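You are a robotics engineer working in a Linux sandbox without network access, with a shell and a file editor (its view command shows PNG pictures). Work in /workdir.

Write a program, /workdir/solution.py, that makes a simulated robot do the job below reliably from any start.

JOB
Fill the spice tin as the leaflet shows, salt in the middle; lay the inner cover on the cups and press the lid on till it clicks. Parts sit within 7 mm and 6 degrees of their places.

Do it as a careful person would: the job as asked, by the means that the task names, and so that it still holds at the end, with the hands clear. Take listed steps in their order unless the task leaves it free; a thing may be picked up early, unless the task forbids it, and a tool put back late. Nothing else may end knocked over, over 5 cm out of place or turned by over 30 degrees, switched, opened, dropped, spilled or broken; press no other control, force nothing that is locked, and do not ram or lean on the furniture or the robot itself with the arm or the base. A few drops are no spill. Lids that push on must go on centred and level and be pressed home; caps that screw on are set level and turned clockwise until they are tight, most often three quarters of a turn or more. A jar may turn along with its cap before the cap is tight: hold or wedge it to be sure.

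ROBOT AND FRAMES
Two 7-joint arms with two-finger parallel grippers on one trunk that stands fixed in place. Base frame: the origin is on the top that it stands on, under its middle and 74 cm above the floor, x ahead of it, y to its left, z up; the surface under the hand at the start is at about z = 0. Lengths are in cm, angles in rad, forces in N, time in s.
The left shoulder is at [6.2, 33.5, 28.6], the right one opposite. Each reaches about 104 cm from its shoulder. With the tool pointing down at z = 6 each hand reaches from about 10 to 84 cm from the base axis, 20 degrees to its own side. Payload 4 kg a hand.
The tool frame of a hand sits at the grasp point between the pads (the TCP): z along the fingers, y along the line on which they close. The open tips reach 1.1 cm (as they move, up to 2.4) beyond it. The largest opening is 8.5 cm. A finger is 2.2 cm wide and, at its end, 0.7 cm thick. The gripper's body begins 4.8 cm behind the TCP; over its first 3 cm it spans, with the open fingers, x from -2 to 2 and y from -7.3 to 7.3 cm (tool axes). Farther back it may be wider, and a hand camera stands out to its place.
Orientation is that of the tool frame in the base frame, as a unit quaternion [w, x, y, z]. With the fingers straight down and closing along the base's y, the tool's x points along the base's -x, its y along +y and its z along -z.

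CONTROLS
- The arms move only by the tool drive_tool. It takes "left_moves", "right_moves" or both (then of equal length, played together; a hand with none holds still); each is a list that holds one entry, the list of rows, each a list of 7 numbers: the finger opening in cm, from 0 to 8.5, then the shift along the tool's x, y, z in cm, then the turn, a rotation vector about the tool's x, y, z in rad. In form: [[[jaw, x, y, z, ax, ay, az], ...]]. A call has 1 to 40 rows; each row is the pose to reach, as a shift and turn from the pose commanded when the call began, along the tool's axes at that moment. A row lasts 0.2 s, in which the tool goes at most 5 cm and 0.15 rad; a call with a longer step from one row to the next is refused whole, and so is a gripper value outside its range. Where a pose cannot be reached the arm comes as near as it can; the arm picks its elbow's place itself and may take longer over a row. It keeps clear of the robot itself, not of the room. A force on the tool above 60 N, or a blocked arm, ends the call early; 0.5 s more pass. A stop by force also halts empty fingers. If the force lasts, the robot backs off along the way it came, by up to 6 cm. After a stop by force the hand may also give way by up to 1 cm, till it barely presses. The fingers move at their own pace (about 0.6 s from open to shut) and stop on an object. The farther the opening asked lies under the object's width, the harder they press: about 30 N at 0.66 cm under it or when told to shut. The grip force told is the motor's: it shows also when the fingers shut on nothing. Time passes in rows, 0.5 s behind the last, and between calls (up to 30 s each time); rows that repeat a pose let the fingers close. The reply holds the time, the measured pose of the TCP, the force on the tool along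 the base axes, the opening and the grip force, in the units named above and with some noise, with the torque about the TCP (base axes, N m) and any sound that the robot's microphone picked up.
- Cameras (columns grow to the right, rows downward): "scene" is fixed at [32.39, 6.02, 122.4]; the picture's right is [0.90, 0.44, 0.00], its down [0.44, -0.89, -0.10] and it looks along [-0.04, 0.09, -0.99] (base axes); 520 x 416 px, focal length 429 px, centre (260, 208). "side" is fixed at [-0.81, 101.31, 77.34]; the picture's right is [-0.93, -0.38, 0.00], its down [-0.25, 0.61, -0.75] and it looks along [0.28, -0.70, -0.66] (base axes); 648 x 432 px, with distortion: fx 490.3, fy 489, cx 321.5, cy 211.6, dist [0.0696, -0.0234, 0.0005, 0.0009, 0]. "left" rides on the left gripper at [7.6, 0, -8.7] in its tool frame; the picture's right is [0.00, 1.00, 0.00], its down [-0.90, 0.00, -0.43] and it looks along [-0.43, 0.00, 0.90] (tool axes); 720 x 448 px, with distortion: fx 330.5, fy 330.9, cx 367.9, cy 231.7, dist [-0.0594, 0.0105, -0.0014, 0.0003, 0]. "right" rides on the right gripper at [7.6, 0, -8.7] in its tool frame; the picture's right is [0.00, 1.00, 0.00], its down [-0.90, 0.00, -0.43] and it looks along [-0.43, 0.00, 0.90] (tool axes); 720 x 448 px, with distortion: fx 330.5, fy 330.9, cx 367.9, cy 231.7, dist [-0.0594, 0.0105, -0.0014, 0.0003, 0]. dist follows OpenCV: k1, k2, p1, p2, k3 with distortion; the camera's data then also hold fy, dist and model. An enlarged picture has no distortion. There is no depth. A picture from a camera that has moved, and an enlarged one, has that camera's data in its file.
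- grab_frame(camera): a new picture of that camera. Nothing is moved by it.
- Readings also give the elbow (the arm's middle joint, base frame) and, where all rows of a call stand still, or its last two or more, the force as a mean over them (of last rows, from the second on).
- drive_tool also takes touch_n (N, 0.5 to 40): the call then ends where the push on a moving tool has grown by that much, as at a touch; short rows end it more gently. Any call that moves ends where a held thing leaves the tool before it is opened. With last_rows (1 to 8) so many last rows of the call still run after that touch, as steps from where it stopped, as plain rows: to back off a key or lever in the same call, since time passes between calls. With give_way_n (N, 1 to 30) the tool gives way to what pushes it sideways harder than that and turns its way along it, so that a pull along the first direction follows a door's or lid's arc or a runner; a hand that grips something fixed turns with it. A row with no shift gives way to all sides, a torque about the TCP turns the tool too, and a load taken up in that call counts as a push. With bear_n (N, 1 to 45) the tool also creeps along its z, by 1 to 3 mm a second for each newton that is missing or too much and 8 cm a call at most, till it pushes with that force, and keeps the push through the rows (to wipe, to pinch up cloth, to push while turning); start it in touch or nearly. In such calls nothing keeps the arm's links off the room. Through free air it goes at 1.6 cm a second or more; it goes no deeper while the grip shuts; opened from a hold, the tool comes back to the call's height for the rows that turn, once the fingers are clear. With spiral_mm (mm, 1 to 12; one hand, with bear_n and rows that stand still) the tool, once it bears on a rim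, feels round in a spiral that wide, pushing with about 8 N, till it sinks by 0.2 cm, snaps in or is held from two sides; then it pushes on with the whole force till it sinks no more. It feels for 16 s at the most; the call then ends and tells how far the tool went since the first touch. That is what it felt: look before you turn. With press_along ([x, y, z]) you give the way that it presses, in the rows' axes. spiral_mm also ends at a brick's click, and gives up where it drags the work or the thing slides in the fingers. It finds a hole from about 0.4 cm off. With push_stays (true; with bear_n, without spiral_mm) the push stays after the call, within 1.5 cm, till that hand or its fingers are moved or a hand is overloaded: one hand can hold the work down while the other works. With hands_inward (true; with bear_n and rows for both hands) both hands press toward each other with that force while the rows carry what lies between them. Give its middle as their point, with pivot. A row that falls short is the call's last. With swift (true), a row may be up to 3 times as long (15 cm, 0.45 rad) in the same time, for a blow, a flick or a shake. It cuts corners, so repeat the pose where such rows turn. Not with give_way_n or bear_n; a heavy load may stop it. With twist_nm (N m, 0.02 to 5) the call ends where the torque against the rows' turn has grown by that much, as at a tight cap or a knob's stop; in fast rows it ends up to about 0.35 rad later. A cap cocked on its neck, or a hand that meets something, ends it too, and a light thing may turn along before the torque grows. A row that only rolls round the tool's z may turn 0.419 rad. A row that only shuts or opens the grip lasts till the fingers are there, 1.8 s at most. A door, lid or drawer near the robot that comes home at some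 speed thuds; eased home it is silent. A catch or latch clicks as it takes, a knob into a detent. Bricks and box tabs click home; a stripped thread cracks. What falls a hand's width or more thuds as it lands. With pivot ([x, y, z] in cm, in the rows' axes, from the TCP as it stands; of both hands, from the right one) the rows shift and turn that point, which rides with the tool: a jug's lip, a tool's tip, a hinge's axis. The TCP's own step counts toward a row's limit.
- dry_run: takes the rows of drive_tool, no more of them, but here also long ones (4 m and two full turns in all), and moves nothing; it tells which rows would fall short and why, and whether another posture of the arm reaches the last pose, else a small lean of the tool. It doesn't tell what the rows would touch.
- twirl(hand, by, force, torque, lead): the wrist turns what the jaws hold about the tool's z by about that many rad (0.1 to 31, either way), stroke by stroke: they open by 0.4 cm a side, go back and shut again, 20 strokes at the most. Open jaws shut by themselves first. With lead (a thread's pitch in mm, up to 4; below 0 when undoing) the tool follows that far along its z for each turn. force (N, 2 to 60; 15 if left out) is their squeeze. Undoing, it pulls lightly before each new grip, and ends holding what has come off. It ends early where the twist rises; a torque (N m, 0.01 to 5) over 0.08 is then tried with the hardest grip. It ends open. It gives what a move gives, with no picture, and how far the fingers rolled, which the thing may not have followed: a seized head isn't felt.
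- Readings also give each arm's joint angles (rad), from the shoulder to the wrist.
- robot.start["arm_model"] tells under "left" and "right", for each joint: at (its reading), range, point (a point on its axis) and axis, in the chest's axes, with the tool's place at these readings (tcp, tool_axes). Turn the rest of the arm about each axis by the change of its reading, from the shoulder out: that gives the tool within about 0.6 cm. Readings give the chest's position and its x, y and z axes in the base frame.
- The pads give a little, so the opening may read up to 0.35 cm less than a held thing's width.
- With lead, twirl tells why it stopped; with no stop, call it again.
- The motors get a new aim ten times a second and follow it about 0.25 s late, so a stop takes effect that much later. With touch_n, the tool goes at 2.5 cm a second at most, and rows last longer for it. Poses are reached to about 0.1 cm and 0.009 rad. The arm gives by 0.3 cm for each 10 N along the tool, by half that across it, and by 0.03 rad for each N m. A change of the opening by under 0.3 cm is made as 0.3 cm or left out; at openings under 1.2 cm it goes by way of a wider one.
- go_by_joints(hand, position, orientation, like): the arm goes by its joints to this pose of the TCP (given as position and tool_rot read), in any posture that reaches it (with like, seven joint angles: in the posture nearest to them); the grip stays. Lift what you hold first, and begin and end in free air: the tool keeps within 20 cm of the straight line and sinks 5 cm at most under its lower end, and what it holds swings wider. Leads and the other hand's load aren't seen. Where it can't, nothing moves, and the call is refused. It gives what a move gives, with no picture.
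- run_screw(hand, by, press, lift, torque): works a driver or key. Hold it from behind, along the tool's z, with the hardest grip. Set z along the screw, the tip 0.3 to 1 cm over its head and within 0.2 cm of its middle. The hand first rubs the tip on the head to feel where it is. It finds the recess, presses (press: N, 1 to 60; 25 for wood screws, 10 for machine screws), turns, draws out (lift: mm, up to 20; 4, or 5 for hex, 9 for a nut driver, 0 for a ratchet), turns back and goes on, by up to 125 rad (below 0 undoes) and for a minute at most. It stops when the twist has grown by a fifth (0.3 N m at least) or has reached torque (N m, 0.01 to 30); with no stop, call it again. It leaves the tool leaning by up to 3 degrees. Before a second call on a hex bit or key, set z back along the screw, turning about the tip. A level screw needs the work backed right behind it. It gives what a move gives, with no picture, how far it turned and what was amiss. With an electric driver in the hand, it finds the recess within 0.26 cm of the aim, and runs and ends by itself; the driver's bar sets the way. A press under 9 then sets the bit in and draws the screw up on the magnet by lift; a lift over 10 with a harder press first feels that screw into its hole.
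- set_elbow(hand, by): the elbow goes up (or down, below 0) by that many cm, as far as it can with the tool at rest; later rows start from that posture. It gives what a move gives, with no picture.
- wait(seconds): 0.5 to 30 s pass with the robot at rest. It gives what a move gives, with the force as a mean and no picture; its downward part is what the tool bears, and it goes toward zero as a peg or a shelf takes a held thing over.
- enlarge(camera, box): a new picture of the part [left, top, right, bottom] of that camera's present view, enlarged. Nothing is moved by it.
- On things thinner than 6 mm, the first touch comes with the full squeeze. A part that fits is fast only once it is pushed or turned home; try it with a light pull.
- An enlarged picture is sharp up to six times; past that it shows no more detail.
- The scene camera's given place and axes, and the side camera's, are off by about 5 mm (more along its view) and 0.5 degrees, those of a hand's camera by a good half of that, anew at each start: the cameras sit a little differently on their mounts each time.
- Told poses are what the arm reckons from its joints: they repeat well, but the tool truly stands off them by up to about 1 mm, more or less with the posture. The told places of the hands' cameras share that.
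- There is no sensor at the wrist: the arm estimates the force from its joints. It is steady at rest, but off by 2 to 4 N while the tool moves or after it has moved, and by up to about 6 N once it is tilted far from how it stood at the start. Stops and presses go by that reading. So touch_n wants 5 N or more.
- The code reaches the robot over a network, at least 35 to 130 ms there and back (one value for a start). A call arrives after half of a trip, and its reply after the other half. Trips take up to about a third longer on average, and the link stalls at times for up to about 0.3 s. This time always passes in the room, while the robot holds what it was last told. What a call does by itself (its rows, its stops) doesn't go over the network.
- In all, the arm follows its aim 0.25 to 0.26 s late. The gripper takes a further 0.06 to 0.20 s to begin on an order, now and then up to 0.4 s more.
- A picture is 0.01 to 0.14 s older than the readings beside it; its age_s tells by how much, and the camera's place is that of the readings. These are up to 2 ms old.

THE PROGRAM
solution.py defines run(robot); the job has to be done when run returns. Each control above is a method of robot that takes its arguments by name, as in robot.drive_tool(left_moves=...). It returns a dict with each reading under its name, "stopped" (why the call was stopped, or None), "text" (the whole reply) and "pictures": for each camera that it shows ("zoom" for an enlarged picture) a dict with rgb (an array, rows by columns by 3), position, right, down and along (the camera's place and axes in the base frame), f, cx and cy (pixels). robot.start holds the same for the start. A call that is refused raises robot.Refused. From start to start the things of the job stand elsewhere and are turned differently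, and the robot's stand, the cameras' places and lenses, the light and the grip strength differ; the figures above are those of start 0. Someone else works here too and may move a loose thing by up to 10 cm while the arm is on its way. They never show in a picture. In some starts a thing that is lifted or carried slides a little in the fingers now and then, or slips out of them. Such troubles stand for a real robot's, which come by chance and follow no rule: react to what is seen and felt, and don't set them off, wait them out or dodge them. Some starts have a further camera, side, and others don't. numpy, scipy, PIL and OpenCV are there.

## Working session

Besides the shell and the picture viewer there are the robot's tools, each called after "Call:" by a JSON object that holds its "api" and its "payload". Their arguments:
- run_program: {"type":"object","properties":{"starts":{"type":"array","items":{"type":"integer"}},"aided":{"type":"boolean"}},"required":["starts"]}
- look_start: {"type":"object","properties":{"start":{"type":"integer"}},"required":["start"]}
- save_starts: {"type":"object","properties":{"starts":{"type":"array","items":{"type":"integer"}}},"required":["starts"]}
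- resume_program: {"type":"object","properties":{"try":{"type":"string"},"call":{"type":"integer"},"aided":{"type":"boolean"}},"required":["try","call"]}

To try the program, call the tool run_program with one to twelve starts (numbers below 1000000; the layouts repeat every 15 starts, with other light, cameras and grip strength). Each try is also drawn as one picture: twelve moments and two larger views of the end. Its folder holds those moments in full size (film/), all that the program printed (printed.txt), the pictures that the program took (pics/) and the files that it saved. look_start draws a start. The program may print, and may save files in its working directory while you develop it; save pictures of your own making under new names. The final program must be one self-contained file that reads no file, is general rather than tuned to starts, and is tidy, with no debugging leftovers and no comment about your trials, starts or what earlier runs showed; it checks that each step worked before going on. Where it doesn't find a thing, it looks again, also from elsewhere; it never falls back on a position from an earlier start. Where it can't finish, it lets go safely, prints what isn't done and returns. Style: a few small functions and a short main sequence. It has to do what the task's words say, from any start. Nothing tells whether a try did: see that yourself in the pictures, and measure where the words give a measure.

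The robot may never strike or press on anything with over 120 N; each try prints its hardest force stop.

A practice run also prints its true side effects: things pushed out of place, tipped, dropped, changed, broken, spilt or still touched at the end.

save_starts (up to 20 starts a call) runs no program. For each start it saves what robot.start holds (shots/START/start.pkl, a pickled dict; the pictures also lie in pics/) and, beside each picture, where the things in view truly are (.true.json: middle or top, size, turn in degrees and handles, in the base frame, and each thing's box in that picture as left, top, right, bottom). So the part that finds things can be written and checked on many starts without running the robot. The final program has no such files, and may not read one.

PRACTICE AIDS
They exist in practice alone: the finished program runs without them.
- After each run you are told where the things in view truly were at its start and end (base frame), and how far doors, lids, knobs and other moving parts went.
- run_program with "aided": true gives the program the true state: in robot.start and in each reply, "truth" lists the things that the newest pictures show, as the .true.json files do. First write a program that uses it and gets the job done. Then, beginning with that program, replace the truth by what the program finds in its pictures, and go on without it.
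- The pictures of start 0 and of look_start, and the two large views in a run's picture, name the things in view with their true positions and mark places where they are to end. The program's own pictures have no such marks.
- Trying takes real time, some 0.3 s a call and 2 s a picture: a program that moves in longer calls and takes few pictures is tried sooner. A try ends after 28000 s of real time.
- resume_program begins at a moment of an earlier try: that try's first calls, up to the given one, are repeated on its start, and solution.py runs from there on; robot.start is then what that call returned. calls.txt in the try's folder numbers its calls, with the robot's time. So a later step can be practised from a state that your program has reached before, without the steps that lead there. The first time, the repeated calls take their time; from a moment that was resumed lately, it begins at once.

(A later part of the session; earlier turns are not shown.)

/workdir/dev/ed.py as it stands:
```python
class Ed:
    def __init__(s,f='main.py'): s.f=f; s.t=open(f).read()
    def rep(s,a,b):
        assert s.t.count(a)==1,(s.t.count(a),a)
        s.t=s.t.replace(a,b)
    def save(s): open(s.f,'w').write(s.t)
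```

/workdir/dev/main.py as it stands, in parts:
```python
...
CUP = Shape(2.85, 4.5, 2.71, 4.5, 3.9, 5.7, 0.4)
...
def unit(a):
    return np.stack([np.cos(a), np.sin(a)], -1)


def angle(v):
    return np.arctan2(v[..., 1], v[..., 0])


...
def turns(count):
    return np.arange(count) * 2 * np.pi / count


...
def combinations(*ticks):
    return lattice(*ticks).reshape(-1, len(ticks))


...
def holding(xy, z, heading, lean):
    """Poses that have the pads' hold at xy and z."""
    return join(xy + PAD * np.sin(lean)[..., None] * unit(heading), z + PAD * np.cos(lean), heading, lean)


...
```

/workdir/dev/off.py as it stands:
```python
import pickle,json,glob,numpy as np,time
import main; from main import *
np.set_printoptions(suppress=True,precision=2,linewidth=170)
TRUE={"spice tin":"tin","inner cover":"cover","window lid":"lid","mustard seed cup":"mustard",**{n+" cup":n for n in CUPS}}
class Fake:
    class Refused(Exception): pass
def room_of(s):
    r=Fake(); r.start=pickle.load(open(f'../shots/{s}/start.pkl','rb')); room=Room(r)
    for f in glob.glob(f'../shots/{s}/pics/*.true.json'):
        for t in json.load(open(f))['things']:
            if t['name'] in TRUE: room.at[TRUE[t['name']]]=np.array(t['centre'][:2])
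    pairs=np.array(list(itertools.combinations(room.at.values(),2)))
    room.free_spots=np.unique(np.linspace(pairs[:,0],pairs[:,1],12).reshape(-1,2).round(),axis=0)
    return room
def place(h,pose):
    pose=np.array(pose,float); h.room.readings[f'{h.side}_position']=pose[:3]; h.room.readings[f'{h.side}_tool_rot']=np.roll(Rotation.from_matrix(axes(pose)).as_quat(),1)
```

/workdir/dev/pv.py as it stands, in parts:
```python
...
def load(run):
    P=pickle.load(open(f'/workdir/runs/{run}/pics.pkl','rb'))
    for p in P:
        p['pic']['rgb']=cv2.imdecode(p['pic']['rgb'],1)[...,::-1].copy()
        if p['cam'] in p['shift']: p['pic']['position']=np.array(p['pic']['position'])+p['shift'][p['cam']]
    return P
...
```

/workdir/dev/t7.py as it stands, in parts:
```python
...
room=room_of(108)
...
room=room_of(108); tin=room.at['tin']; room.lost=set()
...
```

View /workdir/dev/m1.png

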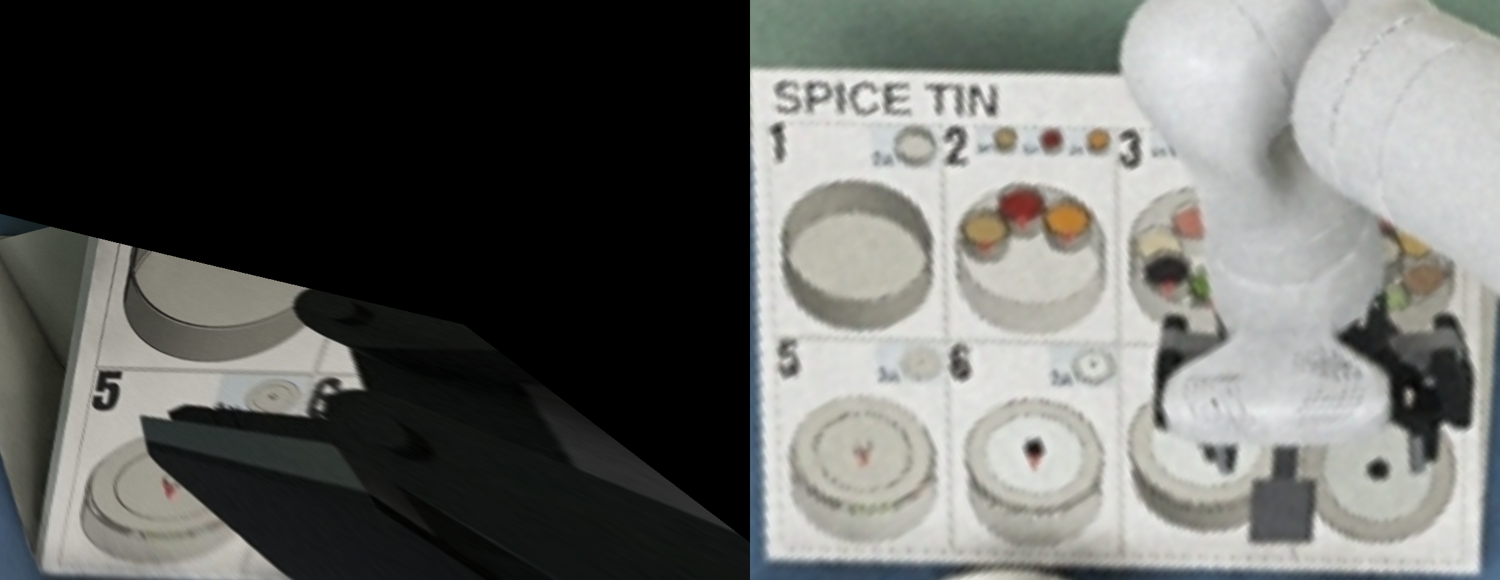

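```bash
cd /workdir/dev; sed -n 14,58p main.py; echo ...; sed -n 335,385p main.py; echo ...; sed -n 912,1000p main.py
```

```text
from scipy.spatial.transform import Rotation

RING = ["coriander", "chilli", "turmeric", "cumin", "fennel", "mustard"]  # clockwise, chilli at the back
CUPS = RING + ["salt"]
PARTS = CUPS + ["cover", "lid"]
COLOURS = {"coriander": (153, 131, 90), "chilli": (117, 49, 43), "turmeric": (178, 126, 52),
           "cumin": (107, 71, 50), "fennel": (91, 112, 55), "mustard": (42, 39, 37), "salt": (183, 180, 170)}

# Outer size, the round edge that the cameras measure, where the pads hold it, its height in the tin.
Shape = namedtuple("Shape", "radius height edge_radius edge_z hold_z hold_width seat_z")
CUP = Shape(2.85, 4.5, 2.71, 4.5, 3.9, 5.7, 0.4)
TIN = Shape(9.15, 7.4, 8.99, 7.4, None, None, None)
COVER = Shape(8.7, 1.9, 8.65, 0.35, 1.4, 1.85, 4.9)
LID = Shape(9.6, 3.8, 9.25, 1.6, 3.0, 2.75, 6.35)
SHAPES = {**dict.fromkeys(CUPS, CUP), "tin": TIN, "cover": COVER, "lid": LID}
LEAFLET_HALF_WIDTH, LEAFLET_DEPTH, LEAFLET_HEIGHT = 21.0, 19.3, 26.5

# How a thing is held: its width between the pads, and the pads' height and the lean that set it on the table.
Hold = namedtuple("Hold", "width z lean")

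RING_RADIUS = 6.0
CRUISE, LOOK, PARK = 14.5, 17.0, 20.0  # heights of the TCP; at CRUISE a load clears the tin's rim
CUP_RELEASE = 7.1  # height of the TCP at which the finger tips are just above the other cups' rims
PAD, TIPS, WRIST = 1.4, 2.35, 31.0  # from the TCP on to the pads' hold and the shut tips, and back to the wrist
FINGER_ROOM = 1.2  # how much wider than a fallen thing the fingers open
UPPER_ARM, FOREARM = 42.0, 31.4
# The hand as balls: place in the tool frame, radius, and how far each moves with the opening.
BALLS = np.array([(x, side * y, z, radius, side * travel) for side in (-1, 1) for x, y, z, radius, travel in [
    (0.7, 0.35, 1.4, 0.6, 0.5), (-0.7, 0.35, 1.4, 0.6, 0.5), (0, 1, -1.5, 1.3, 0.5), (0, 5.3, -5.5, 2.2, 0),
    (5, 2.5, -17, 3, 0)]] + [(0, 0, -8, 4, 0), (8.3, 0, -10, 2.5, 0)] + [(0, 0, -z, 4.7, 0) for z in (16, 23, WRIST)])
LEANS = np.array([0, 0.2, 0.35, 0.5, 0.6, -0.2, -0.35])
UP = np.array([0, 0, 1])
ATTEMPTS = 16
RANDOM = np.random.default_rng()


class Trouble(Exception):
    """A step did not work out, but may at another attempt."""


class Hopeless(Exception):
    """The job can't be finished."""


# ---------------------------------------------------------------- geometry
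...

def mouth_of(pics, name, lie):
    """The way that a fallen cup's mouth points, or None if neither end looks clearly more like its spice."""
    def misfit(axis):
        mouth, shades = lie[:3] + CUP.edge_z / 2 * axis, np.linspace(0.2, 1.1, 10)[:, None] * COLOURS[name]
        return min((colour_misfit(pic, mouth, axis, shades).min() for pic in pics
                    if direction(pic["position"] - mouth) @ axis > 0.35), default=0.26)
    axis = min((lie[3:], -lie[3:]), key=misfit)
    return axis if misfit(axis) < 0.6 * misfit(-axis) else None


# ---------------------------------------------------------------- the room and the hands

class Room:
    """The robot's last readings, and where the things were last seen."""

    def __init__(self, robot):
        self.robot, self.readings = robot, dict(robot.start)
        self.hands = [Hand(self, "right"), Hand(self, "left")]
        pics = [robot.start["pictures"][camera] for camera in ("scene", "right", "left")]
        self.leaflet = find_leaflet(pics)
        self.back = square_to_table(pics[0], self.leaflet[2])
        self.at, self.lost, self.free_spots = {}, set(SHAPES), None
        self.fallen, self.tried = {}, []  # how things lie that have fallen, and the grips tried on such things
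        self.clicked = self.stirred = False
        for pic in pics:
            self.note(pic)

    def call(self, control, **arguments):
        try:
            reply = getattr(self.robot, control)(**arguments)
        except self.robot.Refused as refusal:
            raise Trouble(f"{control} was refused: {refusal}") from refusal
        self.readings.update(reply)
        return reply

    def overview(self):
        return self.note(self.call("grab_frame", camera="scene")["pictures"]["scene"])

    def note(self, pic):
        """What a picture shows, but for the leaflet's drawings and what is held; follow moves on the table."""
        seen = {}
        for name, xy in detect(pic, self.at.get("tin")):
            sight = np.linspace(pic["position"], np.r_[xy, SHAPES[name].edge_z], 60)
            if self.gap_to_leaflet(sight).min() > 0 and all(hand.load != name for hand in self.hands):
                seen[name] = xy
        for name in sorted(seen, key="tin".__ne__):
            if name != "tin" and self.over_tin(seen[name]):  # things get there only by hand
                news = False
            elif name in self.lost:
                news = name not in self.at or name == "tin"  # anything else may have fallen, and needs a closer look
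...
    hand.feel_down(goal, 0.3, goal[2] + 0.3)
    hand.set_jaw(2.8)
    room.put(name, goal[:2])
    hand.rise()


# ---------------------------------------------------------------- righting what has fallen
# Grips are rows of a pose, a Hold and a cost.

def side_grips(shape, lie, top, upright):
    """Grips across a fallen thing whose upper end points to `top`, to set it down upright or else on its side."""
    holds = [shape.hold_z] if shape is not CUP else [3.4, 2.0] if upright else [3.5, 2.25, 1.0]
    hold, heading, lean = combinations(holds, angle(top) + turns(24), np.linspace(-0.8, 0.8, 17)).T
    pads = lie[:3] + (hold - shape.edge_z / 2)[:, None] * top
    pitch, roll = np.arctan2(unit(heading) @ top[:2], top[2]), np.abs(unit(heading + np.pi / 2) @ top[:2])
    level = lean - pitch + (0 if upright else np.copysign(np.pi / 2, pitch))
    rest_lean = level.clip(-1.1, 0.8)
    tilt = np.abs(level - rest_lean)  # what is left for the thing to settle by itself
    rest_z = hold * np.cos(tilt) + shape.radius * np.sin(tilt) if upright else shape.radius
    cost = 60 * roll + 15 * np.abs(level) + 20 * tilt + (0 if upright else 45)
    details = np.broadcast_arrays(shape.hold_width, rest_z, rest_lean, cost)
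    return np.column_stack([holding(pads[:, :2], pads[:, 2], heading, lean), *details])[(roll < 0.45) & (tilt < 0.5)]


def end_grips(lie):
    """Grips on the top of a lying cup's two ends, for when the fingers have no room at its sides."""
    return np.array([[*holding(lie[:2] + aside * unit(heading), lie[2] + high, heading, 0),
                      CUP.height, CUP.radius + high, 0, 55 + 5 * (high + abs(aside)) + 100 * lie[5]] for high, aside, heading
                     in combinations([1.2, 2.2], [-1.2, 0, 1.2], angle(lie[3:]) + np.pi / 2 + turns(2))])


def grips_on_fallen(room, shape, lie, top):
    """The grips that stand a thing up, or that lay a cup on the table, where its two ends can be told apart."""
    lying, options = shape is CUP and lie[5] < 0.35, []
    if top is not None and not (lying and room.over_tin(lie[:2])):
        options.append(side_grips(shape, lie, top, upright=True))
    if shape is CUP:
        options.append(side_grips(shape, lie, lie[3:], upright=False))
    if lying:
        options.append(end_grips(lie))
    poses, holds, costs = np.hsplit(np.vstack(options).repeat(3, 0), [5, 8])
    across, off_centre = unit(poses[:, 3] + np.pi / 2), np.resize([-0.3, 0, 0.3], costs.shape)
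    poses[:, :2] += off_centre * across
    fingers = poses[:, :2] + np.multiply.outer([-0.5, 0.5], (holds[:, :1] + FINGER_ROOM) * across)
    astride_wall = np.not_equal(*(norm(fingers - room.at["tin"]) < TIN.radius)) & (poses[:, 2] - TIPS < TIN.height)
    again = sum((norm(poses[:, :3] - tried[:3]) < 4) * np.cos(poses[:, 3] - tried[3]) ** 2 for tried in room.tried)
    return poses, holds, np.where(astride_wall, np.inf, (costs + 20 * np.abs(off_centre))[:, 0] + 30 * again)


def rescue(room, name):
    """Take a thing that has fallen askew, turn it level in the air and set it down on the table."""
    shape, (lie, top) = SHAPES[name], room.fallen.pop(name)
    if room.clicked:
        raise Hopeless("the lid clicked, but is not seen in its place")
    poses, holds, costs = grips_on_fallen(room, shape, lie, top)
    jaws, room.at[name], room.stirred = holds[:, 0] + FINGER_ROOM, lie[:2], True
    hand, poses, costs = cheapest([
        (hand, poses, costs + hand.strain(poses, jaws) + 80 * shortfall(hand.clearance(poses, jaws, name), 0.3))
        for hand in room.hands])
    pose = hand.go_above(poses, costs)
    hold = Hold(*holds[norm(poses - pose).argmin()])
    hand.jaw = hold.width + FINGER_ROOM
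    room.tried.append(pose)
    reach_down(hand, name, pose)
    if take_hold(hand, name, hold):
        hand.rise(CRUISE + shape.radius * norm(lie[3:5]))
        set_down(hand)
    else:
        let_go(hand, lie[:2])
    room.lost.add(name)


# ---------------------------------------------------------------- the job

def free_hands(room):
    """Set down what is held and lift the hands clear."""
    for hand in room.hands:
        if hand.load:
            set_down(hand)
        hand.rise()


def persist(room, step, *arguments):
    """Do a step; after a mishap, get the hands free and begin it again from what is seen then."""
    for hand in room.hands:
        hand.setbacks = 0
    for _ in range(ATTEMPTS):
        try:
            free_hands(room)
```

```bash
cd /workdir/dev; cat > e5.py <<'E'
from ed import Ed
e=Ed()
e.rep('''    return np.array([[*holding(lie[:2] + aside * unit(heading), lie[2] + high, heading, 0),
                      CUP.height, CUP.radius + high, 0, 55 + 5 * (high + abs(aside)) + 100 * lie[5]] for high, aside, heading
                     in combinations([1.2, 2.2], [-1.2, 0, 1.2], angle(lie[3:]) + np.pi / 2 + turns(2))])
''','''    high, aside, heading = combinations([1.2, 2.2], [-1.2, 0, 1.2], angle(lie[3:]) + np.pi / 2 + turns(2)).T
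    poses = holding(lie[:2] + aside[:, None] * unit(heading), lie[2] + high, heading, 0)
    cost = 55 + 5 * (high + np.abs(aside)) + 100 * lie[5]
    return np.column_stack([poses, *np.broadcast_arrays(CUP.height, CUP.radius + high, 0, cost)])
''')
e.rep('''RANDOM = np.random.default_rng()''','''RANDOM = np.random.default_rng(0)''')
e.rep('''room.at.get("tin", np.array([30, 0]))), []''','''room.at.get("tin", room.leaflet[:2])), []''')
e.rep('''        self.clicked = self.stirred = False
''','''        self.clicked = self.stirred = False  # the lid was heard to click; the tin needs another look
''')
e.save()
E
python3 e5.py; awk 'length>120{print FILENAME": "FNR}' main.py; python3 t7.py | tail -7; python3 -m pyflakes main.py 2>&1 | head; cat main.py wrap.py > ../solution.py
```

```text
angle 0 r 6.10 cost 46 [4.85 0.   4.45 0.   0.  ] [5.7  2.85 0.  ] clear 1.02
angle 15 r 5.65 cost 46 [ 4.44 -0.32  4.45  0.26  0.  ] [5.7  2.85 0.  ] clear 0.59
angle 30 r 5.35 cost 55 [ 4.   -0.44  4.44  0.52 -0.1 ] [ 5.7   2.85 -0.1 ] clear 0.36
angle 45 r 5.20 cost 76 [ 3.93 -0.76  4.42  6.81 -0.2 ] [ 5.7   2.85 -0.2 ] clear 0.27
angle 60 r 5.20 cost 68 [4.16 0.6  5.65 5.76 0.  ] [4.5  4.05 0.  ] clear 0.60
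angle 75 r 5.35 cost 62 [5.35 0.   5.65 6.02 0.  ] [4.5  4.05 0.  ] clear 0.49
angle 90 r 5.70 cost 62 [5.7  0.   5.65 6.28 0.  ] [4.5  4.05 0.  ] clear 0.97
python3.13: No module named pyflakes
```

Call:
{"api": "run_program", "payload": {"starts": [60,61,62,63,64,80,66,67,68,69,70,71], "aided": true}}

```text
start 60: the program ran to its end; ended at 471 s after 279 calls; force stops 0; side effects: none; picture: runs/029_start60/film.png
truly, at the start (base frame, cm): spice tin middle [27.7, 20.7, 3.7], turned -94.0 degrees; salt cup middle [18.2, 43.4, 2.3], turned -93.0 degrees; turmeric cup middle [22.4, 4.3, 2.3], turned -98.0 degrees; chilli cup middle [32.8, 36.4, 2.3], turned -85.0 degrees; coriander cup middle [36.1, 3.3, 2.3], turned -89.0 degrees; mustard seed cup middle [41.1, 41.5, 2.3], turned -110.0 degrees; fennel cup middle [23.8, 35.3, 2.3], turned -83.0 degrees; cumin cup middle [17.5, -4.3, 2.3], turned -95.0 degrees; inner cover middle [33.6, 62.0, 1.0], turned -77.0 degrees; window lid middle [34.3, -23.3, 1.9], turned -109.0 degrees; leaflet middle [60.8, 31.1, 13.3], turned -93.0 degrees
truly, at the end (base frame, cm): spice tin middle [27.7, 20.7, 3.7], turned -94.0 degrees; salt cup middle [27.8, 20.6, 2.7], turned -154.0 degrees; turmeric cup middle [30.8, 15.6, 2.7], turned -84.0 degrees; chilli cup middle [33.7, 20.8, 2.7], turned -101.0 degrees; coriander cup middle [30.4, 25.9, 2.7], turned 17.0 degrees; mustard seed cup middle [24.7, 25.6, 2.7], turned -79.0 degrees; fennel cup middle [21.8, 20.7, 2.7], turned 170.0 degrees; cumin cup middle [24.7, 15.4, 2.7], turned -93.0 degrees; inner cover middle [27.7, 20.6, 5.9], turned -152.0 degrees; window lid middle [27.7, 20.7, 8.1], turned -48.0 degrees
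events: [] dry 0 elbow 0

start 61: the program ran to its end; ended at 516 s after 324 calls; force stops 0; side effects: none; picture: runs/029_start61/film.png
truly, at the start (base frame, cm): spice tin middle [31.0, 19.9, 3.7], turned -88.0 degrees; salt cup middle [14.2, 41.8, 2.3], turned -112.0 degrees; turmeric cup middle [14.4, 17.3, 2.3], turned -120.0 degrees; chilli cup middle [30.4, 35.2, 2.3], turned -101.0 degrees; coriander cup middle [25.8, 4.4, 2.3], turned -103.0 degrees; mustard seed cup middle [33.9, 44.9, 2.3], turned -110.0 degrees; fennel cup middle [16.9, 27.1, 2.3], turned -92.0 degrees; cumin cup middle [13.5, 1.5, 2.3], turned -81.0 degrees; inner cover middle [34.6, 61.5, 1.0], turned -83.0 degrees; window lid middle [20.1, -18.1, 1.9], turned -88.0 degrees; leaflet middle [56.5, 13.4, 13.3], turned -101.0 degrees
truly, at the end (base frame, cm): spice tin middle [31.0, 20.3, 3.7], turned -88.0 degrees; salt cup middle [31.2, 20.3, 2.7], turned 174.0 degrees; turmeric cup middle [33.9, 15.1, 2.7], turned -71.0 degrees; chilli cup middle [37.1, 20.3, 2.7], turned -175.0 degrees; coriander cup middle [34.1, 25.4, 2.7], turned 31.0 degrees; mustard seed cup middle [28.1, 25.5, 2.7], turned 160.0 degrees; fennel cup middle [25.1, 20.4, 2.7], turned -98.0 degrees; cumin cup middle [27.9, 15.2, 2.7], turned -86.0 degrees; inner cover middle [31.1, 20.3, 5.9], turned -158.0 degrees; window lid middle [31.0, 20.3, 8.1], turned -39.0 degrees
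events: ['145s the turmeric is not in the fingers', '297s the mustard has slid in the fingers', '459s the lid has slid in the fingers'] dry 0 elbow 1

start 62: the program ran to its end; ended at 480 s after 279 calls; force stops 0; side effects: none; picture: runs/029_start62/film.png
truly, at the start (base frame, cm): spice tin middle [30.9, 19.6, 3.7], turned -97.0 degrees; salt cup middle [14.9, 45.2, 2.3], turned -92.0 degrees; turmeric cup middle [12.8, 11.3, 2.3], turned -114.0 degrees; chilli cup middle [34.4, 35.1, 2.3], turned -100.0 degrees; coriander cup middle [38.5, 3.1, 2.3], turned -101.0 degrees; mustard seed cup middle [39.2, 46.1, 2.3], turned -106.0 degrees; fennel cup middle [25.1, 36.0, 2.3], turned -70.0 degrees; cumin cup middle [16.5, -0.7, 2.3], turned -99.0 degrees; inner cover middle [20.9, 60.0, 1.0], turned -98.0 degrees; window lid middle [40.5, -19.8, 1.9], turned -98.0 degrees; leaflet middle [57.4, 31.7, 13.3], turned -97.0 degrees
truly, at the end (base frame, cm): spice tin middle [30.9, 19.6, 3.7], turned -97.0 degrees; salt cup middle [30.7, 19.7, 2.7], turned -155.0 degrees; turmeric cup middle [33.9, 14.5, 2.7], turned -71.0 degrees; chilli cup middle [36.8, 19.6, 2.7], turned -146.0 degrees; coriander cup middle [34.0, 24.8, 2.7], turned 3.0 degrees; mustard seed cup middle [27.9, 24.9, 2.7], turned -140.0 degrees; fennel cup middle [24.8, 19.8, 2.7], turned -148.0 degrees; cumin cup middle [27.9, 14.5, 2.7], turned -112.0 degrees; inner cover middle [30.9, 19.6, 5.9], turned 172.0 degrees; window lid middle [30.9, 19.6, 8.1], turned -53.0 degrees
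events: [] dry 0 elbow 0

start 63: the program ran to its end; ended at 425 s after 259 calls; force stops 0; side effects: none; picture: runs/029_start63/film.png
truly, at the start (base frame, cm): spice tin middle [31.1, 19.9, 3.7], turned -83.0 degrees; salt cup middle [19.6, 42.9, 2.3], turned -85.0 degrees; turmeric cup middle [22.4, 4.2, 2.3], turned -75.0 degrees; chilli cup middle [33.6, 35.4, 2.3], turned -87.0 degrees; coriander cup middle [35.2, 4.5, 2.3], turned -97.0 degrees; mustard seed cup middle [29.0, 44.1, 2.3], turned -106.0 degrees; fennel cup middle [11.7, 23.6, 2.3], turned -92.0 degrees; cumin cup middle [13.1, 7.0, 2.3], turned -99.0 degrees; inner cover middle [28.2, 59.1, 1.0], turned -98.0 degrees; window lid middle [32.2, -19.4, 1.9], turned -96.0 degrees; leaflet middle [57.4, 29.5, 13.3], turned -81.0 degrees
truly, at the end (base frame, cm): spice tin middle [31.3, 20.0, 3.7], turned -83.0 degrees; salt cup middle [31.3, 20.0, 2.7], turned -131.0 degrees; turmeric cup middle [34.2, 14.7, 2.7], turned -72.0 degrees; chilli cup middle [37.3, 20.0, 2.7], turned -30.0 degrees; coriander cup middle [34.3, 25.2, 2.7], turned 6.0 degrees; mustard seed cup middle [28.2, 25.2, 2.7], turned 151.0 degrees; fennel cup middle [25.3, 20.2, 2.7], turned -61.0 degrees; cumin cup middle [28.1, 14.9, 2.7], turned -113.0 degrees; inner cover middle [31.2, 19.9, 5.9], turned -172.0 degrees; window lid middle [31.3, 20.0, 8.1], turned -66.0 degrees
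events: [] dry 0 elbow 0

start 64: the program ran to its end; ended at 440 s after 259 calls; force stops 0; side effects: none; picture: runs/029_start64/film.png
truly, at the start (base frame, cm): spice tin middle [31.3, 19.4, 3.7], turned -89.0 degrees; salt cup middle [13.5, 44.2, 2.3], turned -61.0 degrees; turmeric cup middle [14.3, 7.3, 2.3], turned -110.0 degrees; chilli cup middle [34.4, 34.1, 2.3], turned -99.0 degrees; coriander cup middle [33.7, 3.1, 2.3], turned -87.0 degrees; mustard seed cup middle [34.7, 44.3, 2.3], turned -104.0 degrees; fennel cup middle [25.7, 39.5, 2.3], turned -89.0 degrees; cumin cup middle [21.1, -2.8, 2.3], turned -61.0 degrees; inner cover middle [22.6, 59.9, 1.0], turned -79.0 degrees; window lid middle [37.6, -13.5, 1.9], turned -91.0 degrees; leaflet middle [55.3, 24.1, 13.3], turned -82.0 degrees
truly, at the end (base frame, cm): spice tin middle [31.4, 19.2, 3.7], turned -89.0 degrees; salt cup middle [31.7, 19.0, 2.7], turned -155.0 degrees; turmeric cup middle [34.5, 14.1, 2.7], turned -64.0 degrees; chilli cup middle [37.4, 19.3, 2.7], turned -21.0 degrees; coriander cup middle [34.3, 24.4, 2.7], turned 21.0 degrees; mustard seed cup middle [28.6, 24.2, 2.7], turned -178.0 degrees; fennel cup middle [25.5, 19.1, 2.7], turned -98.0 degrees; inner cover middle [31.6, 19.1, 5.9], turned -170.0 degrees; window lid middle [31.4, 19.2, 8.1], turned -60.0 degrees
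events: [] dry 0 elbow 0

start 80: the program ran to its end; ended at 560 s after 284 calls; force stops 0; side effects: none; picture: runs/029_start80/film.png
truly, at the start (base frame, cm): spice tin middle [23.7, 12.6, 3.7], turned -137.0 degrees; salt cup middle [18.2, 35.0, 2.3], turned -118.0 degrees; turmeric cup middle [2.3, 15.8, 2.3], turned -112.0 degrees; chilli cup middle [36.0, 21.0, 2.3], turned -130.0 degrees; coriander cup middle [9.6, 5.7, 2.3], turned -157.0 degrees; mustard seed cup middle [41.1, 27.8, 2.3], turned -149.0 degrees; fennel cup middle [27.6, 29.2, 2.3], turned -133.0 degrees; cumin cup middle [-7.1, 9.3, 2.3], turned -126.0 degrees; inner cover middle [52.2, 41.8, 1.0], turned -169.0 degrees; window lid middle [-5.4, -19.2, 1.9], turned -140.0 degrees; leaflet middle [46.1, -0.9, 13.3], turned -139.0 degrees
truly, at the end (base frame, cm): spice tin middle [23.6, 12.5, 3.7], turned -137.0 degrees; turmeric cup middle [21.7, 6.8, 2.7], turned 20.0 degrees; chilli cup middle [27.7, 8.3, 2.7], turned 154.0 degrees; coriander cup middle [29.3, 14.1, 2.7], turned -155.0 degrees; mustard seed cup middle [25.1, 18.3, 2.7], turned 120.0 degrees; fennel cup middle [19.6, 16.7, 2.7], turned -76.0 degrees; cumin cup middle [17.7, 11.1, 2.7], turned 129.0 degrees; inner cover middle [23.6, 12.5, 5.9], turned 131.0 degrees; window lid middle [23.6, 12.5, 8.1], turned 160.0 degrees
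events: [] dry 2 elbow 1

start 66: the program ran to its end; ended at 509 s after 291 calls; force stops 0; side effects: none; picture: runs/029_start66/film.png
truly, at the start (base frame, cm): spice tin middle [29.8, 19.1, 3.7], turned -92.0 degrees; salt cup middle [16.5, 44.6, 2.3], turned -85.0 degrees; turmeric cup middle [11.7, 12.7, 2.3], turned -86.0 degrees; chilli cup middle [34.9, 36.0, 2.3], turned -96.0 degrees; coriander cup middle [20.7, 3.9, 2.3], turned -98.0 degrees; mustard seed cup middle [29.0, 44.5, 2.3], turned -86.0 degrees; fennel cup middle [21.6, 35.7, 2.3], turned -57.0 degrees; cumin cup middle [11.0, 0.8, 2.3], turned -66.0 degrees; inner cover middle [38.4, 60.9, 1.0], turned -120.0 degrees; window lid middle [26.0, -21.1, 1.9], turned -63.0 degrees; leaflet middle [62.3, 14.1, 13.3], turned -91.0 degrees
truly, at the end (base frame, cm): spice tin middle [29.9, 19.1, 3.7], turned -92.0 degrees; turmeric cup middle [32.9, 13.9, 2.7], turned -54.0 degrees; chilli cup middle [35.9, 19.0, 2.7], turned -55.0 degrees; coriander cup middle [32.9, 24.2, 2.7], turned -112.0 degrees; mustard seed cup middle [27.0, 24.3, 2.7], turned -131.0 degrees; fennel cup middle [23.8, 19.3, 2.7], turned -145.0 degrees; cumin cup middle [26.8, 14.0, 2.7], turned -173.0 degrees; inner cover middle [30.0, 19.1, 5.9], turned 165.0 degrees; window lid middle [29.9, 19.1, 8.1], turned -94.0 degrees
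events: ['109s the chilli is not where it was'] dry 0 elbow 2

start 67: the program ran to its end; ended at 511 s after 296 calls; force stops 0; side effects: none; picture: runs/029_start67/film.png
truly, at the start (base frame, cm): spice tin middle [33.4, 20.0, 3.7], turned -92.0 degrees; salt cup middle [14.8, 44.2, 2.3], turned -69.0 degrees; turmeric cup middle [17.6, 10.9, 2.3], turned -114.0 degrees; chilli cup middle [35.7, 34.4, 2.3], turned -84.0 degrees; coriander cup middle [33.2, 3.3, 2.3], turned -83.0 degrees; mustard seed cup middle [23.9, 44.0, 2.3], turned -106.0 degrees; fennel cup middle [17.3, 23.0, 2.3], turned -73.0 degrees; cumin cup middle [16.2, 0.9, 2.3], turned -84.0 degrees; inner cover middle [38.0, 60.5, 1.0], turned -101.0 degrees; window lid middle [34.2, -22.4, 1.9], turned -123.0 degrees; leaflet middle [60.9, 21.7, 13.3], turned -95.0 degrees
truly, at the end (base frame, cm): spice tin middle [33.4, 20.0, 3.7], turned -92.0 degrees; salt cup middle [33.5, 20.2, 2.7], turned -131.0 degrees; turmeric cup middle [36.6, 14.9, 2.7], turned -71.0 degrees; chilli cup middle [39.5, 20.0, 2.7], turned -158.0 degrees; coriander cup middle [36.4, 25.1, 2.7], turned 25.0 degrees; mustard seed cup middle [30.4, 25.2, 2.7], turned 151.0 degrees; fennel cup middle [27.4, 20.0, 2.7], turned -100.0 degrees; inner cover middle [33.5, 20.1, 5.9], turned -175.0 degrees; window lid middle [33.4, 20.0, 8.1], turned -78.0 degrees
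events: ['450s the lid has slid in the fingers'] dry 0 elbow 0

start 68: the program ran to its end; ended at 430 s after 259 calls; force stops 0; side effects: none; picture: runs/029_start68/film.png
truly, at the start (base frame, cm): spice tin middle [31.2, 19.4, 3.7], turned -91.0 degrees; salt cup middle [21.8, 46.0, 2.3], turned -54.0 degrees; turmeric cup middle [12.3, 15.5, 2.3], turned -102.0 degrees; chilli cup middle [38.7, 39.0, 2.3], turned -86.0 degrees; coriander cup middle [32.6, 3.7, 2.3], turned -87.0 degrees; mustard seed cup middle [34.0, 46.8, 2.3], turned -95.0 degrees; fennel cup middle [18.6, 34.0, 2.3], turned -87.0 degrees; cumin cup middle [17.1, -2.3, 2.3], turned -127.0 degrees; inner cover middle [41.0, 60.8, 1.0], turned -85.0 degrees; window lid middle [41.7, -15.8, 1.9], turned -86.0 degrees; leaflet middle [54.1, 22.9, 13.3], turned -92.0 degrees
truly, at the end (base frame, cm): spice tin middle [31.4, 19.4, 3.7], turned -91.0 degrees; salt cup middle [31.6, 19.4, 2.7], turned -132.0 degrees; turmeric cup middle [34.2, 14.1, 2.7], turned -70.0 degrees; chilli cup middle [37.3, 19.3, 2.7], turned -56.0 degrees; coriander cup middle [34.5, 24.5, 2.7], turned 33.0 degrees; mustard seed cup middle [28.5, 24.7, 2.7], turned 177.0 degrees; fennel cup middle [25.5, 19.5, 2.7], turned 62.0 degrees; cumin cup middle [28.2, 14.3, 2.7], turned -141.0 degrees; inner cover middle [31.5, 19.5, 5.9], turned -160.0 degrees; window lid middle [31.4, 19.4, 8.1], turned -56.0 degrees
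events: [] dry 0 elbow 0

start 69: the program ran to its end; ended at 512 s after 307 calls; force stops 0; side effects: none; picture: runs/029_start69/film.png
truly, at the start (base frame, cm): spice tin middle [31.6, 19.6, 3.7], turned -92.0 degrees; salt cup middle [13.6, 44.0, 2.3], turned -95.0 degrees; turmeric cup middle [13.2, 13.5, 2.3], turned -119.0 degrees; chilli cup middle [31.9, 34.7, 2.3], turned -115.0 degrees; coriander cup middle [34.3, 4.2, 2.3], turned -76.0 degrees; mustard seed cup middle [37.0, 45.3, 2.3], turned -65.0 degrees; fennel cup middle [15.6, 24.0, 2.3], turned -109.0 degrees; cumin cup middle [18.5, -4.0, 2.3], turned -87.0 degrees; inner cover middle [20.7, 60.4, 1.0], turned -89.0 degrees; window lid middle [29.7, -21.7, 1.9], turned -93.0 degrees; leaflet middle [57.6, 30.8, 13.3], turned -78.0 degrees
truly, at the end (base frame, cm): spice tin middle [31.7, 19.8, 3.7], turned -92.0 degrees; salt cup middle [31.7, 19.8, 2.7], turned 162.0 degrees; turmeric cup middle [34.7, 14.7, 2.7], turned -161.0 degrees; chilli cup middle [37.6, 19.8, 2.7], turned 169.0 degrees; coriander cup middle [34.7, 25.0, 2.7], turned 26.0 degrees; mustard seed cup middle [28.8, 25.1, 2.7], turned -138.0 degrees; fennel cup middle [25.8, 20.1, 2.7], turned 29.0 degrees; cumin cup middle [28.6, 14.7, 2.7], turned -85.0 degrees; inner cover middle [31.7, 19.7, 5.9], turned -179.0 degrees; window lid middle [31.7, 19.8, 8.1], turned -60.0 degrees
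events: ['151s the turmeric is not in the fingers', '463s the lid is not in the fingers'] dry 0 elbow 1

start 70: the program ran to its end; ended at 462 s after 264 calls; force stops 0; side effects: none; picture: runs/029_start70/film.png
truly, at the start (base frame, cm): spice tin middle [33.2, 20.9, 3.7], turned -87.0 degrees; salt cup middle [21.0, 43.5, 2.3], turned -77.0 degrees; turmeric cup middle [17.0, 14.0, 2.3], turned -60.0 degrees; chilli cup middle [40.1, 35.4, 2.3], turned -94.0 degrees; coriander cup middle [31.3, 4.8, 2.3], turned -64.0 degrees; mustard seed cup middle [31.3, 38.7, 2.3], turned -97.0 degrees; fennel cup middle [15.1, 25.3, 2.3], turned -101.0 degrees; cumin cup middle [14.0, 2.1, 2.3], turned -64.0 degrees; inner cover middle [21.0, 58.2, 1.0], turned -97.0 degrees; window lid middle [34.5, -21.6, 1.9], turned -82.0 degrees; leaflet middle [59.1, 13.1, 13.3], turned -91.0 degrees
truly, at the end (base frame, cm): spice tin middle [33.1, 21.2, 3.7], turned -87.0 degrees; salt cup middle [33.1, 21.2, 2.7], turned -167.0 degrees; turmeric cup middle [36.2, 16.1, 2.7], turned -14.0 degrees; chilli cup middle [39.0, 21.2, 2.7], turned -139.0 degrees; coriander cup middle [36.1, 26.3, 2.7], turned 43.0 degrees; mustard seed cup middle [30.1, 26.3, 2.7], turned 143.0 degrees; fennel cup middle [27.2, 21.1, 2.7], turned -147.0 degrees; cumin cup middle [30.2, 16.0, 2.7], turned -137.0 degrees; inner cover middle [33.1, 21.3, 5.9], turned 174.0 degrees; window lid middle [33.1, 21.2, 8.1], turned -37.0 degrees
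events: [] dry 0 elbow 1

start 71: the program ran to its end; ended at 445 s after 260 calls; force stops 0; side effects: none; picture: runs/029_start71/film.png
truly, at the start (base frame, cm): spice tin middle [34.9, 20.8, 3.7], turned -87.0 degrees; salt cup middle [12.0, 41.6, 2.3], turned -87.0 degrees; turmeric cup middle [12.2, 15.2, 2.3], turned -101.0 degrees; chilli cup middle [39.4, 35.2, 2.3], turned -91.0 degrees; coriander cup middle [40.4, 5.7, 2.3], turned -127.0 degrees; mustard seed cup middle [29.5, 43.5, 2.3], turned -77.0 degrees; fennel cup middle [17.4, 30.5, 2.3], turned -107.0 degrees; cumin cup middle [18.0, -2.2, 2.3], turned -79.0 degrees; inner cover middle [30.4, 63.0, 1.0], turned -88.0 degrees; window lid middle [40.5, -14.0, 1.9], turned -106.0 degrees; leaflet middle [56.3, 20.9, 13.3], turned -90.0 degrees
truly, at the end (base frame, cm): spice tin middle [34.9, 20.9, 3.7], turned -87.0 degrees; salt cup middle [34.9, 20.9, 2.7], turned -161.0 degrees; turmeric cup middle [37.9, 15.7, 2.7], turned -56.0 degrees; chilli cup middle [40.9, 20.9, 2.7], turned -137.0 degrees; coriander cup middle [37.9, 26.0, 2.7], turned -20.0 degrees; mustard seed cup middle [31.9, 26.1, 2.7], turned -165.0 degrees; fennel cup middle [29.0, 21.1, 2.7], turned -125.0 degrees; cumin cup middle [31.9, 15.8, 2.7], turned -94.0 degrees; inner cover middle [34.9, 20.9, 5.9], turned -163.0 degrees; window lid middle [34.9, 20.9, 8.1], turned -76.0 degrees
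events: [] dry 0 elbow 1
```

Call:
{"api": "look_start", "payload": {"start": 2}}

```text
clock: 0.0
left_position: [35.03, 52.01, 34.75]
left_tool_rot: [0.0, 0.0, 1.0, 0.0]
left_wrist_force: [0.0, 0.0, 0.0]
left_wrist_torque: [0.0, 0.0, 0.0]
left_grip_width: 8.51
left_finger_force: 0.1
left_joint angles: [-0.22, 0.08, 0.401, 1.649, -0.031, 1.419, -2.517]
left_elbow: [9.4, 34.41, 70.5]
right_position: [37.63, 1.33, 33.28]
right_tool_rot: [0.0, 0.002, 1.0, 0.001]
right_wrist_force: [0.0, 0.0, 0.0]
right_wrist_torque: [0.0, 0.0, 0.0]
right_grip_width: 8.51
right_finger_force: 0.0
right_joint angles: [0.815, 0.375, -0.012, 1.307, 0.003, 1.457, 2.313]
right_elbow: [17.0, -22.1, 67.7]
chest position: [0.01, -0.0, 28.59]
chest axes: [[1.0, -0.0004, 0.0], [0.0004, 1.0, 0.0], [0.0, 0.0, 1.0]]
pictures: runs/030_start2/pics/000_scene.png, runs/030_start2/pics/000_right.png, runs/030_start2/pics/000_left.png, runs/030_start2/pics/000_side.png
```

```bash
cd /workdir; python3 -c "
import json,glob
f=glob.glob('shots/107/pics/*scene*.true.json')[0]; d=json.load(open(f)); print(d.keys()); print(json.dumps(d)[:1500])"
```

```text
dict_keys(['time_s', 'things'])
{"time_s": 0.0, "things": [{"name": "spice tin", "centre": [30.9, 19.6, 3.7], "size": [18.3, 18.3, 7.4], "yaw": -97.0, "tilt": 0, "foot_top_z": [0.0, 7.4], "box": [220, 141, 300, 223]}, {"name": "salt cup", "centre": [14.9, 45.2, 2.3], "size": [5.7, 5.7, 4.5], "yaw": -92.0, "tilt": 0, "foot_top_z": [0.0, 4.5], "box": [140, 221, 149, 226]}, {"name": "turmeric cup", "centre": [12.8, 11.3, 2.3], "size": [5.7, 5.7, 4.5], "yaw": -114.0, "tilt": 0, "foot_top_z": [0.0, 4.5], "box": [274, 247, 300, 276]}, {"name": "chilli cup", "centre": [34.4, 35.1, 2.3], "size": [5.7, 5.7, 4.5], "yaw": -100.0, "tilt": 0, "foot_top_z": [0.0, 4.5],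 "box": [186, 150, 211, 178]}, {"name": "coriander cup", "centre": [38.5, 3.1, 2.3], "size": [5.7, 5.7, 4.5], "yaw": -101.0, "tilt": 0, "foot_top_z": [0.0, 4.5], "box": [319, 149, 344, 177]}, {"name": "mustard seed cup", "centre": [39.2, 46.1, 2.3], "size": [5.7, 5.7, 4.5], "yaw": -106.0, "tilt": 0, "foot_top_z": [0.0, 4.5], "box": [147, 128, 171, 156]}, {"name": "fennel cup", "centre": [25.1, 36.0, 2.3], "size": [5.7, 5.7, 4.5], "yaw": -70.0, "tilt": 0, "foot_top_z": [0.0, 4.5], "box": [175, 185, 201, 213]}, {"name": "cumin cup", "centre": [16.5, -0.7, 2.3], "size": [5.7, 5.7, 4.5], "yaw": -99.0, "tilt": 0, "foot_top_z": [0.0, 4.5], "box": [327, 238, 354, 266]}, {"name": "inner cover", "centre": [20.9, 60.0, 1.0], "size": [17.3, 17.3, 1.9], "yaw": -98.0, "tilt": 0, "foot_top_z": [0.0, 1.9], "box": [53, 174, 117, 242]}, {"name": "window lid", "centre": [40.
```

```bash
cd /workdir; ls; ls dev; ls runs | tail -5; wc -l dev/main.py; ls runs/030_start2/pics
```

```text
dev
pics
runs
shots
solution.py
start0
__pycache__
a.txt
b.txt
cases.pkl
col1.py
col2.py
cols.pkl
crop.py
det1.py
dets.pkl
drop.py
drop_stop.py
e1.py
e2.py
e3.py
e4.py
e5.py
ed.py
elb.py
ends.pkl
ends.py
ev1.py
ev2.py
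ev3.py
fit1.py
fits.pkl
lay.py
lg.py
lg.sh
lib.py
lies.pkl
lies.py
m.py
m1.png
m2.png
main.py
main_fallback.py
main_v1.py
main_v2.py
main_v3.py
main_v4.py
mapv.py
mont.py
off.py
part1.py
part2.py
plan_all.py
plot.py
polar.py
pose3d.py
pose3e.py
proto.py
pv.py
raw.py
rooms.pkl
scenes1.png
scenes2.png
slips.py
t1.py
t10.py
t3d.py
t3e.py
t3f.py
t3g.py
t4.py
t5.py
t6.py
t7.py
t8.py
t9.py
two.py
vis0.py
wrap.py
029_start69
029_start70
029_start71
029_start80
030_start2
1055 dev/main.py
000_left.json
000_left.png
000_right.json
000_right.png
000_scene.json
000_scene.png
000_side.json
000_side.png
```

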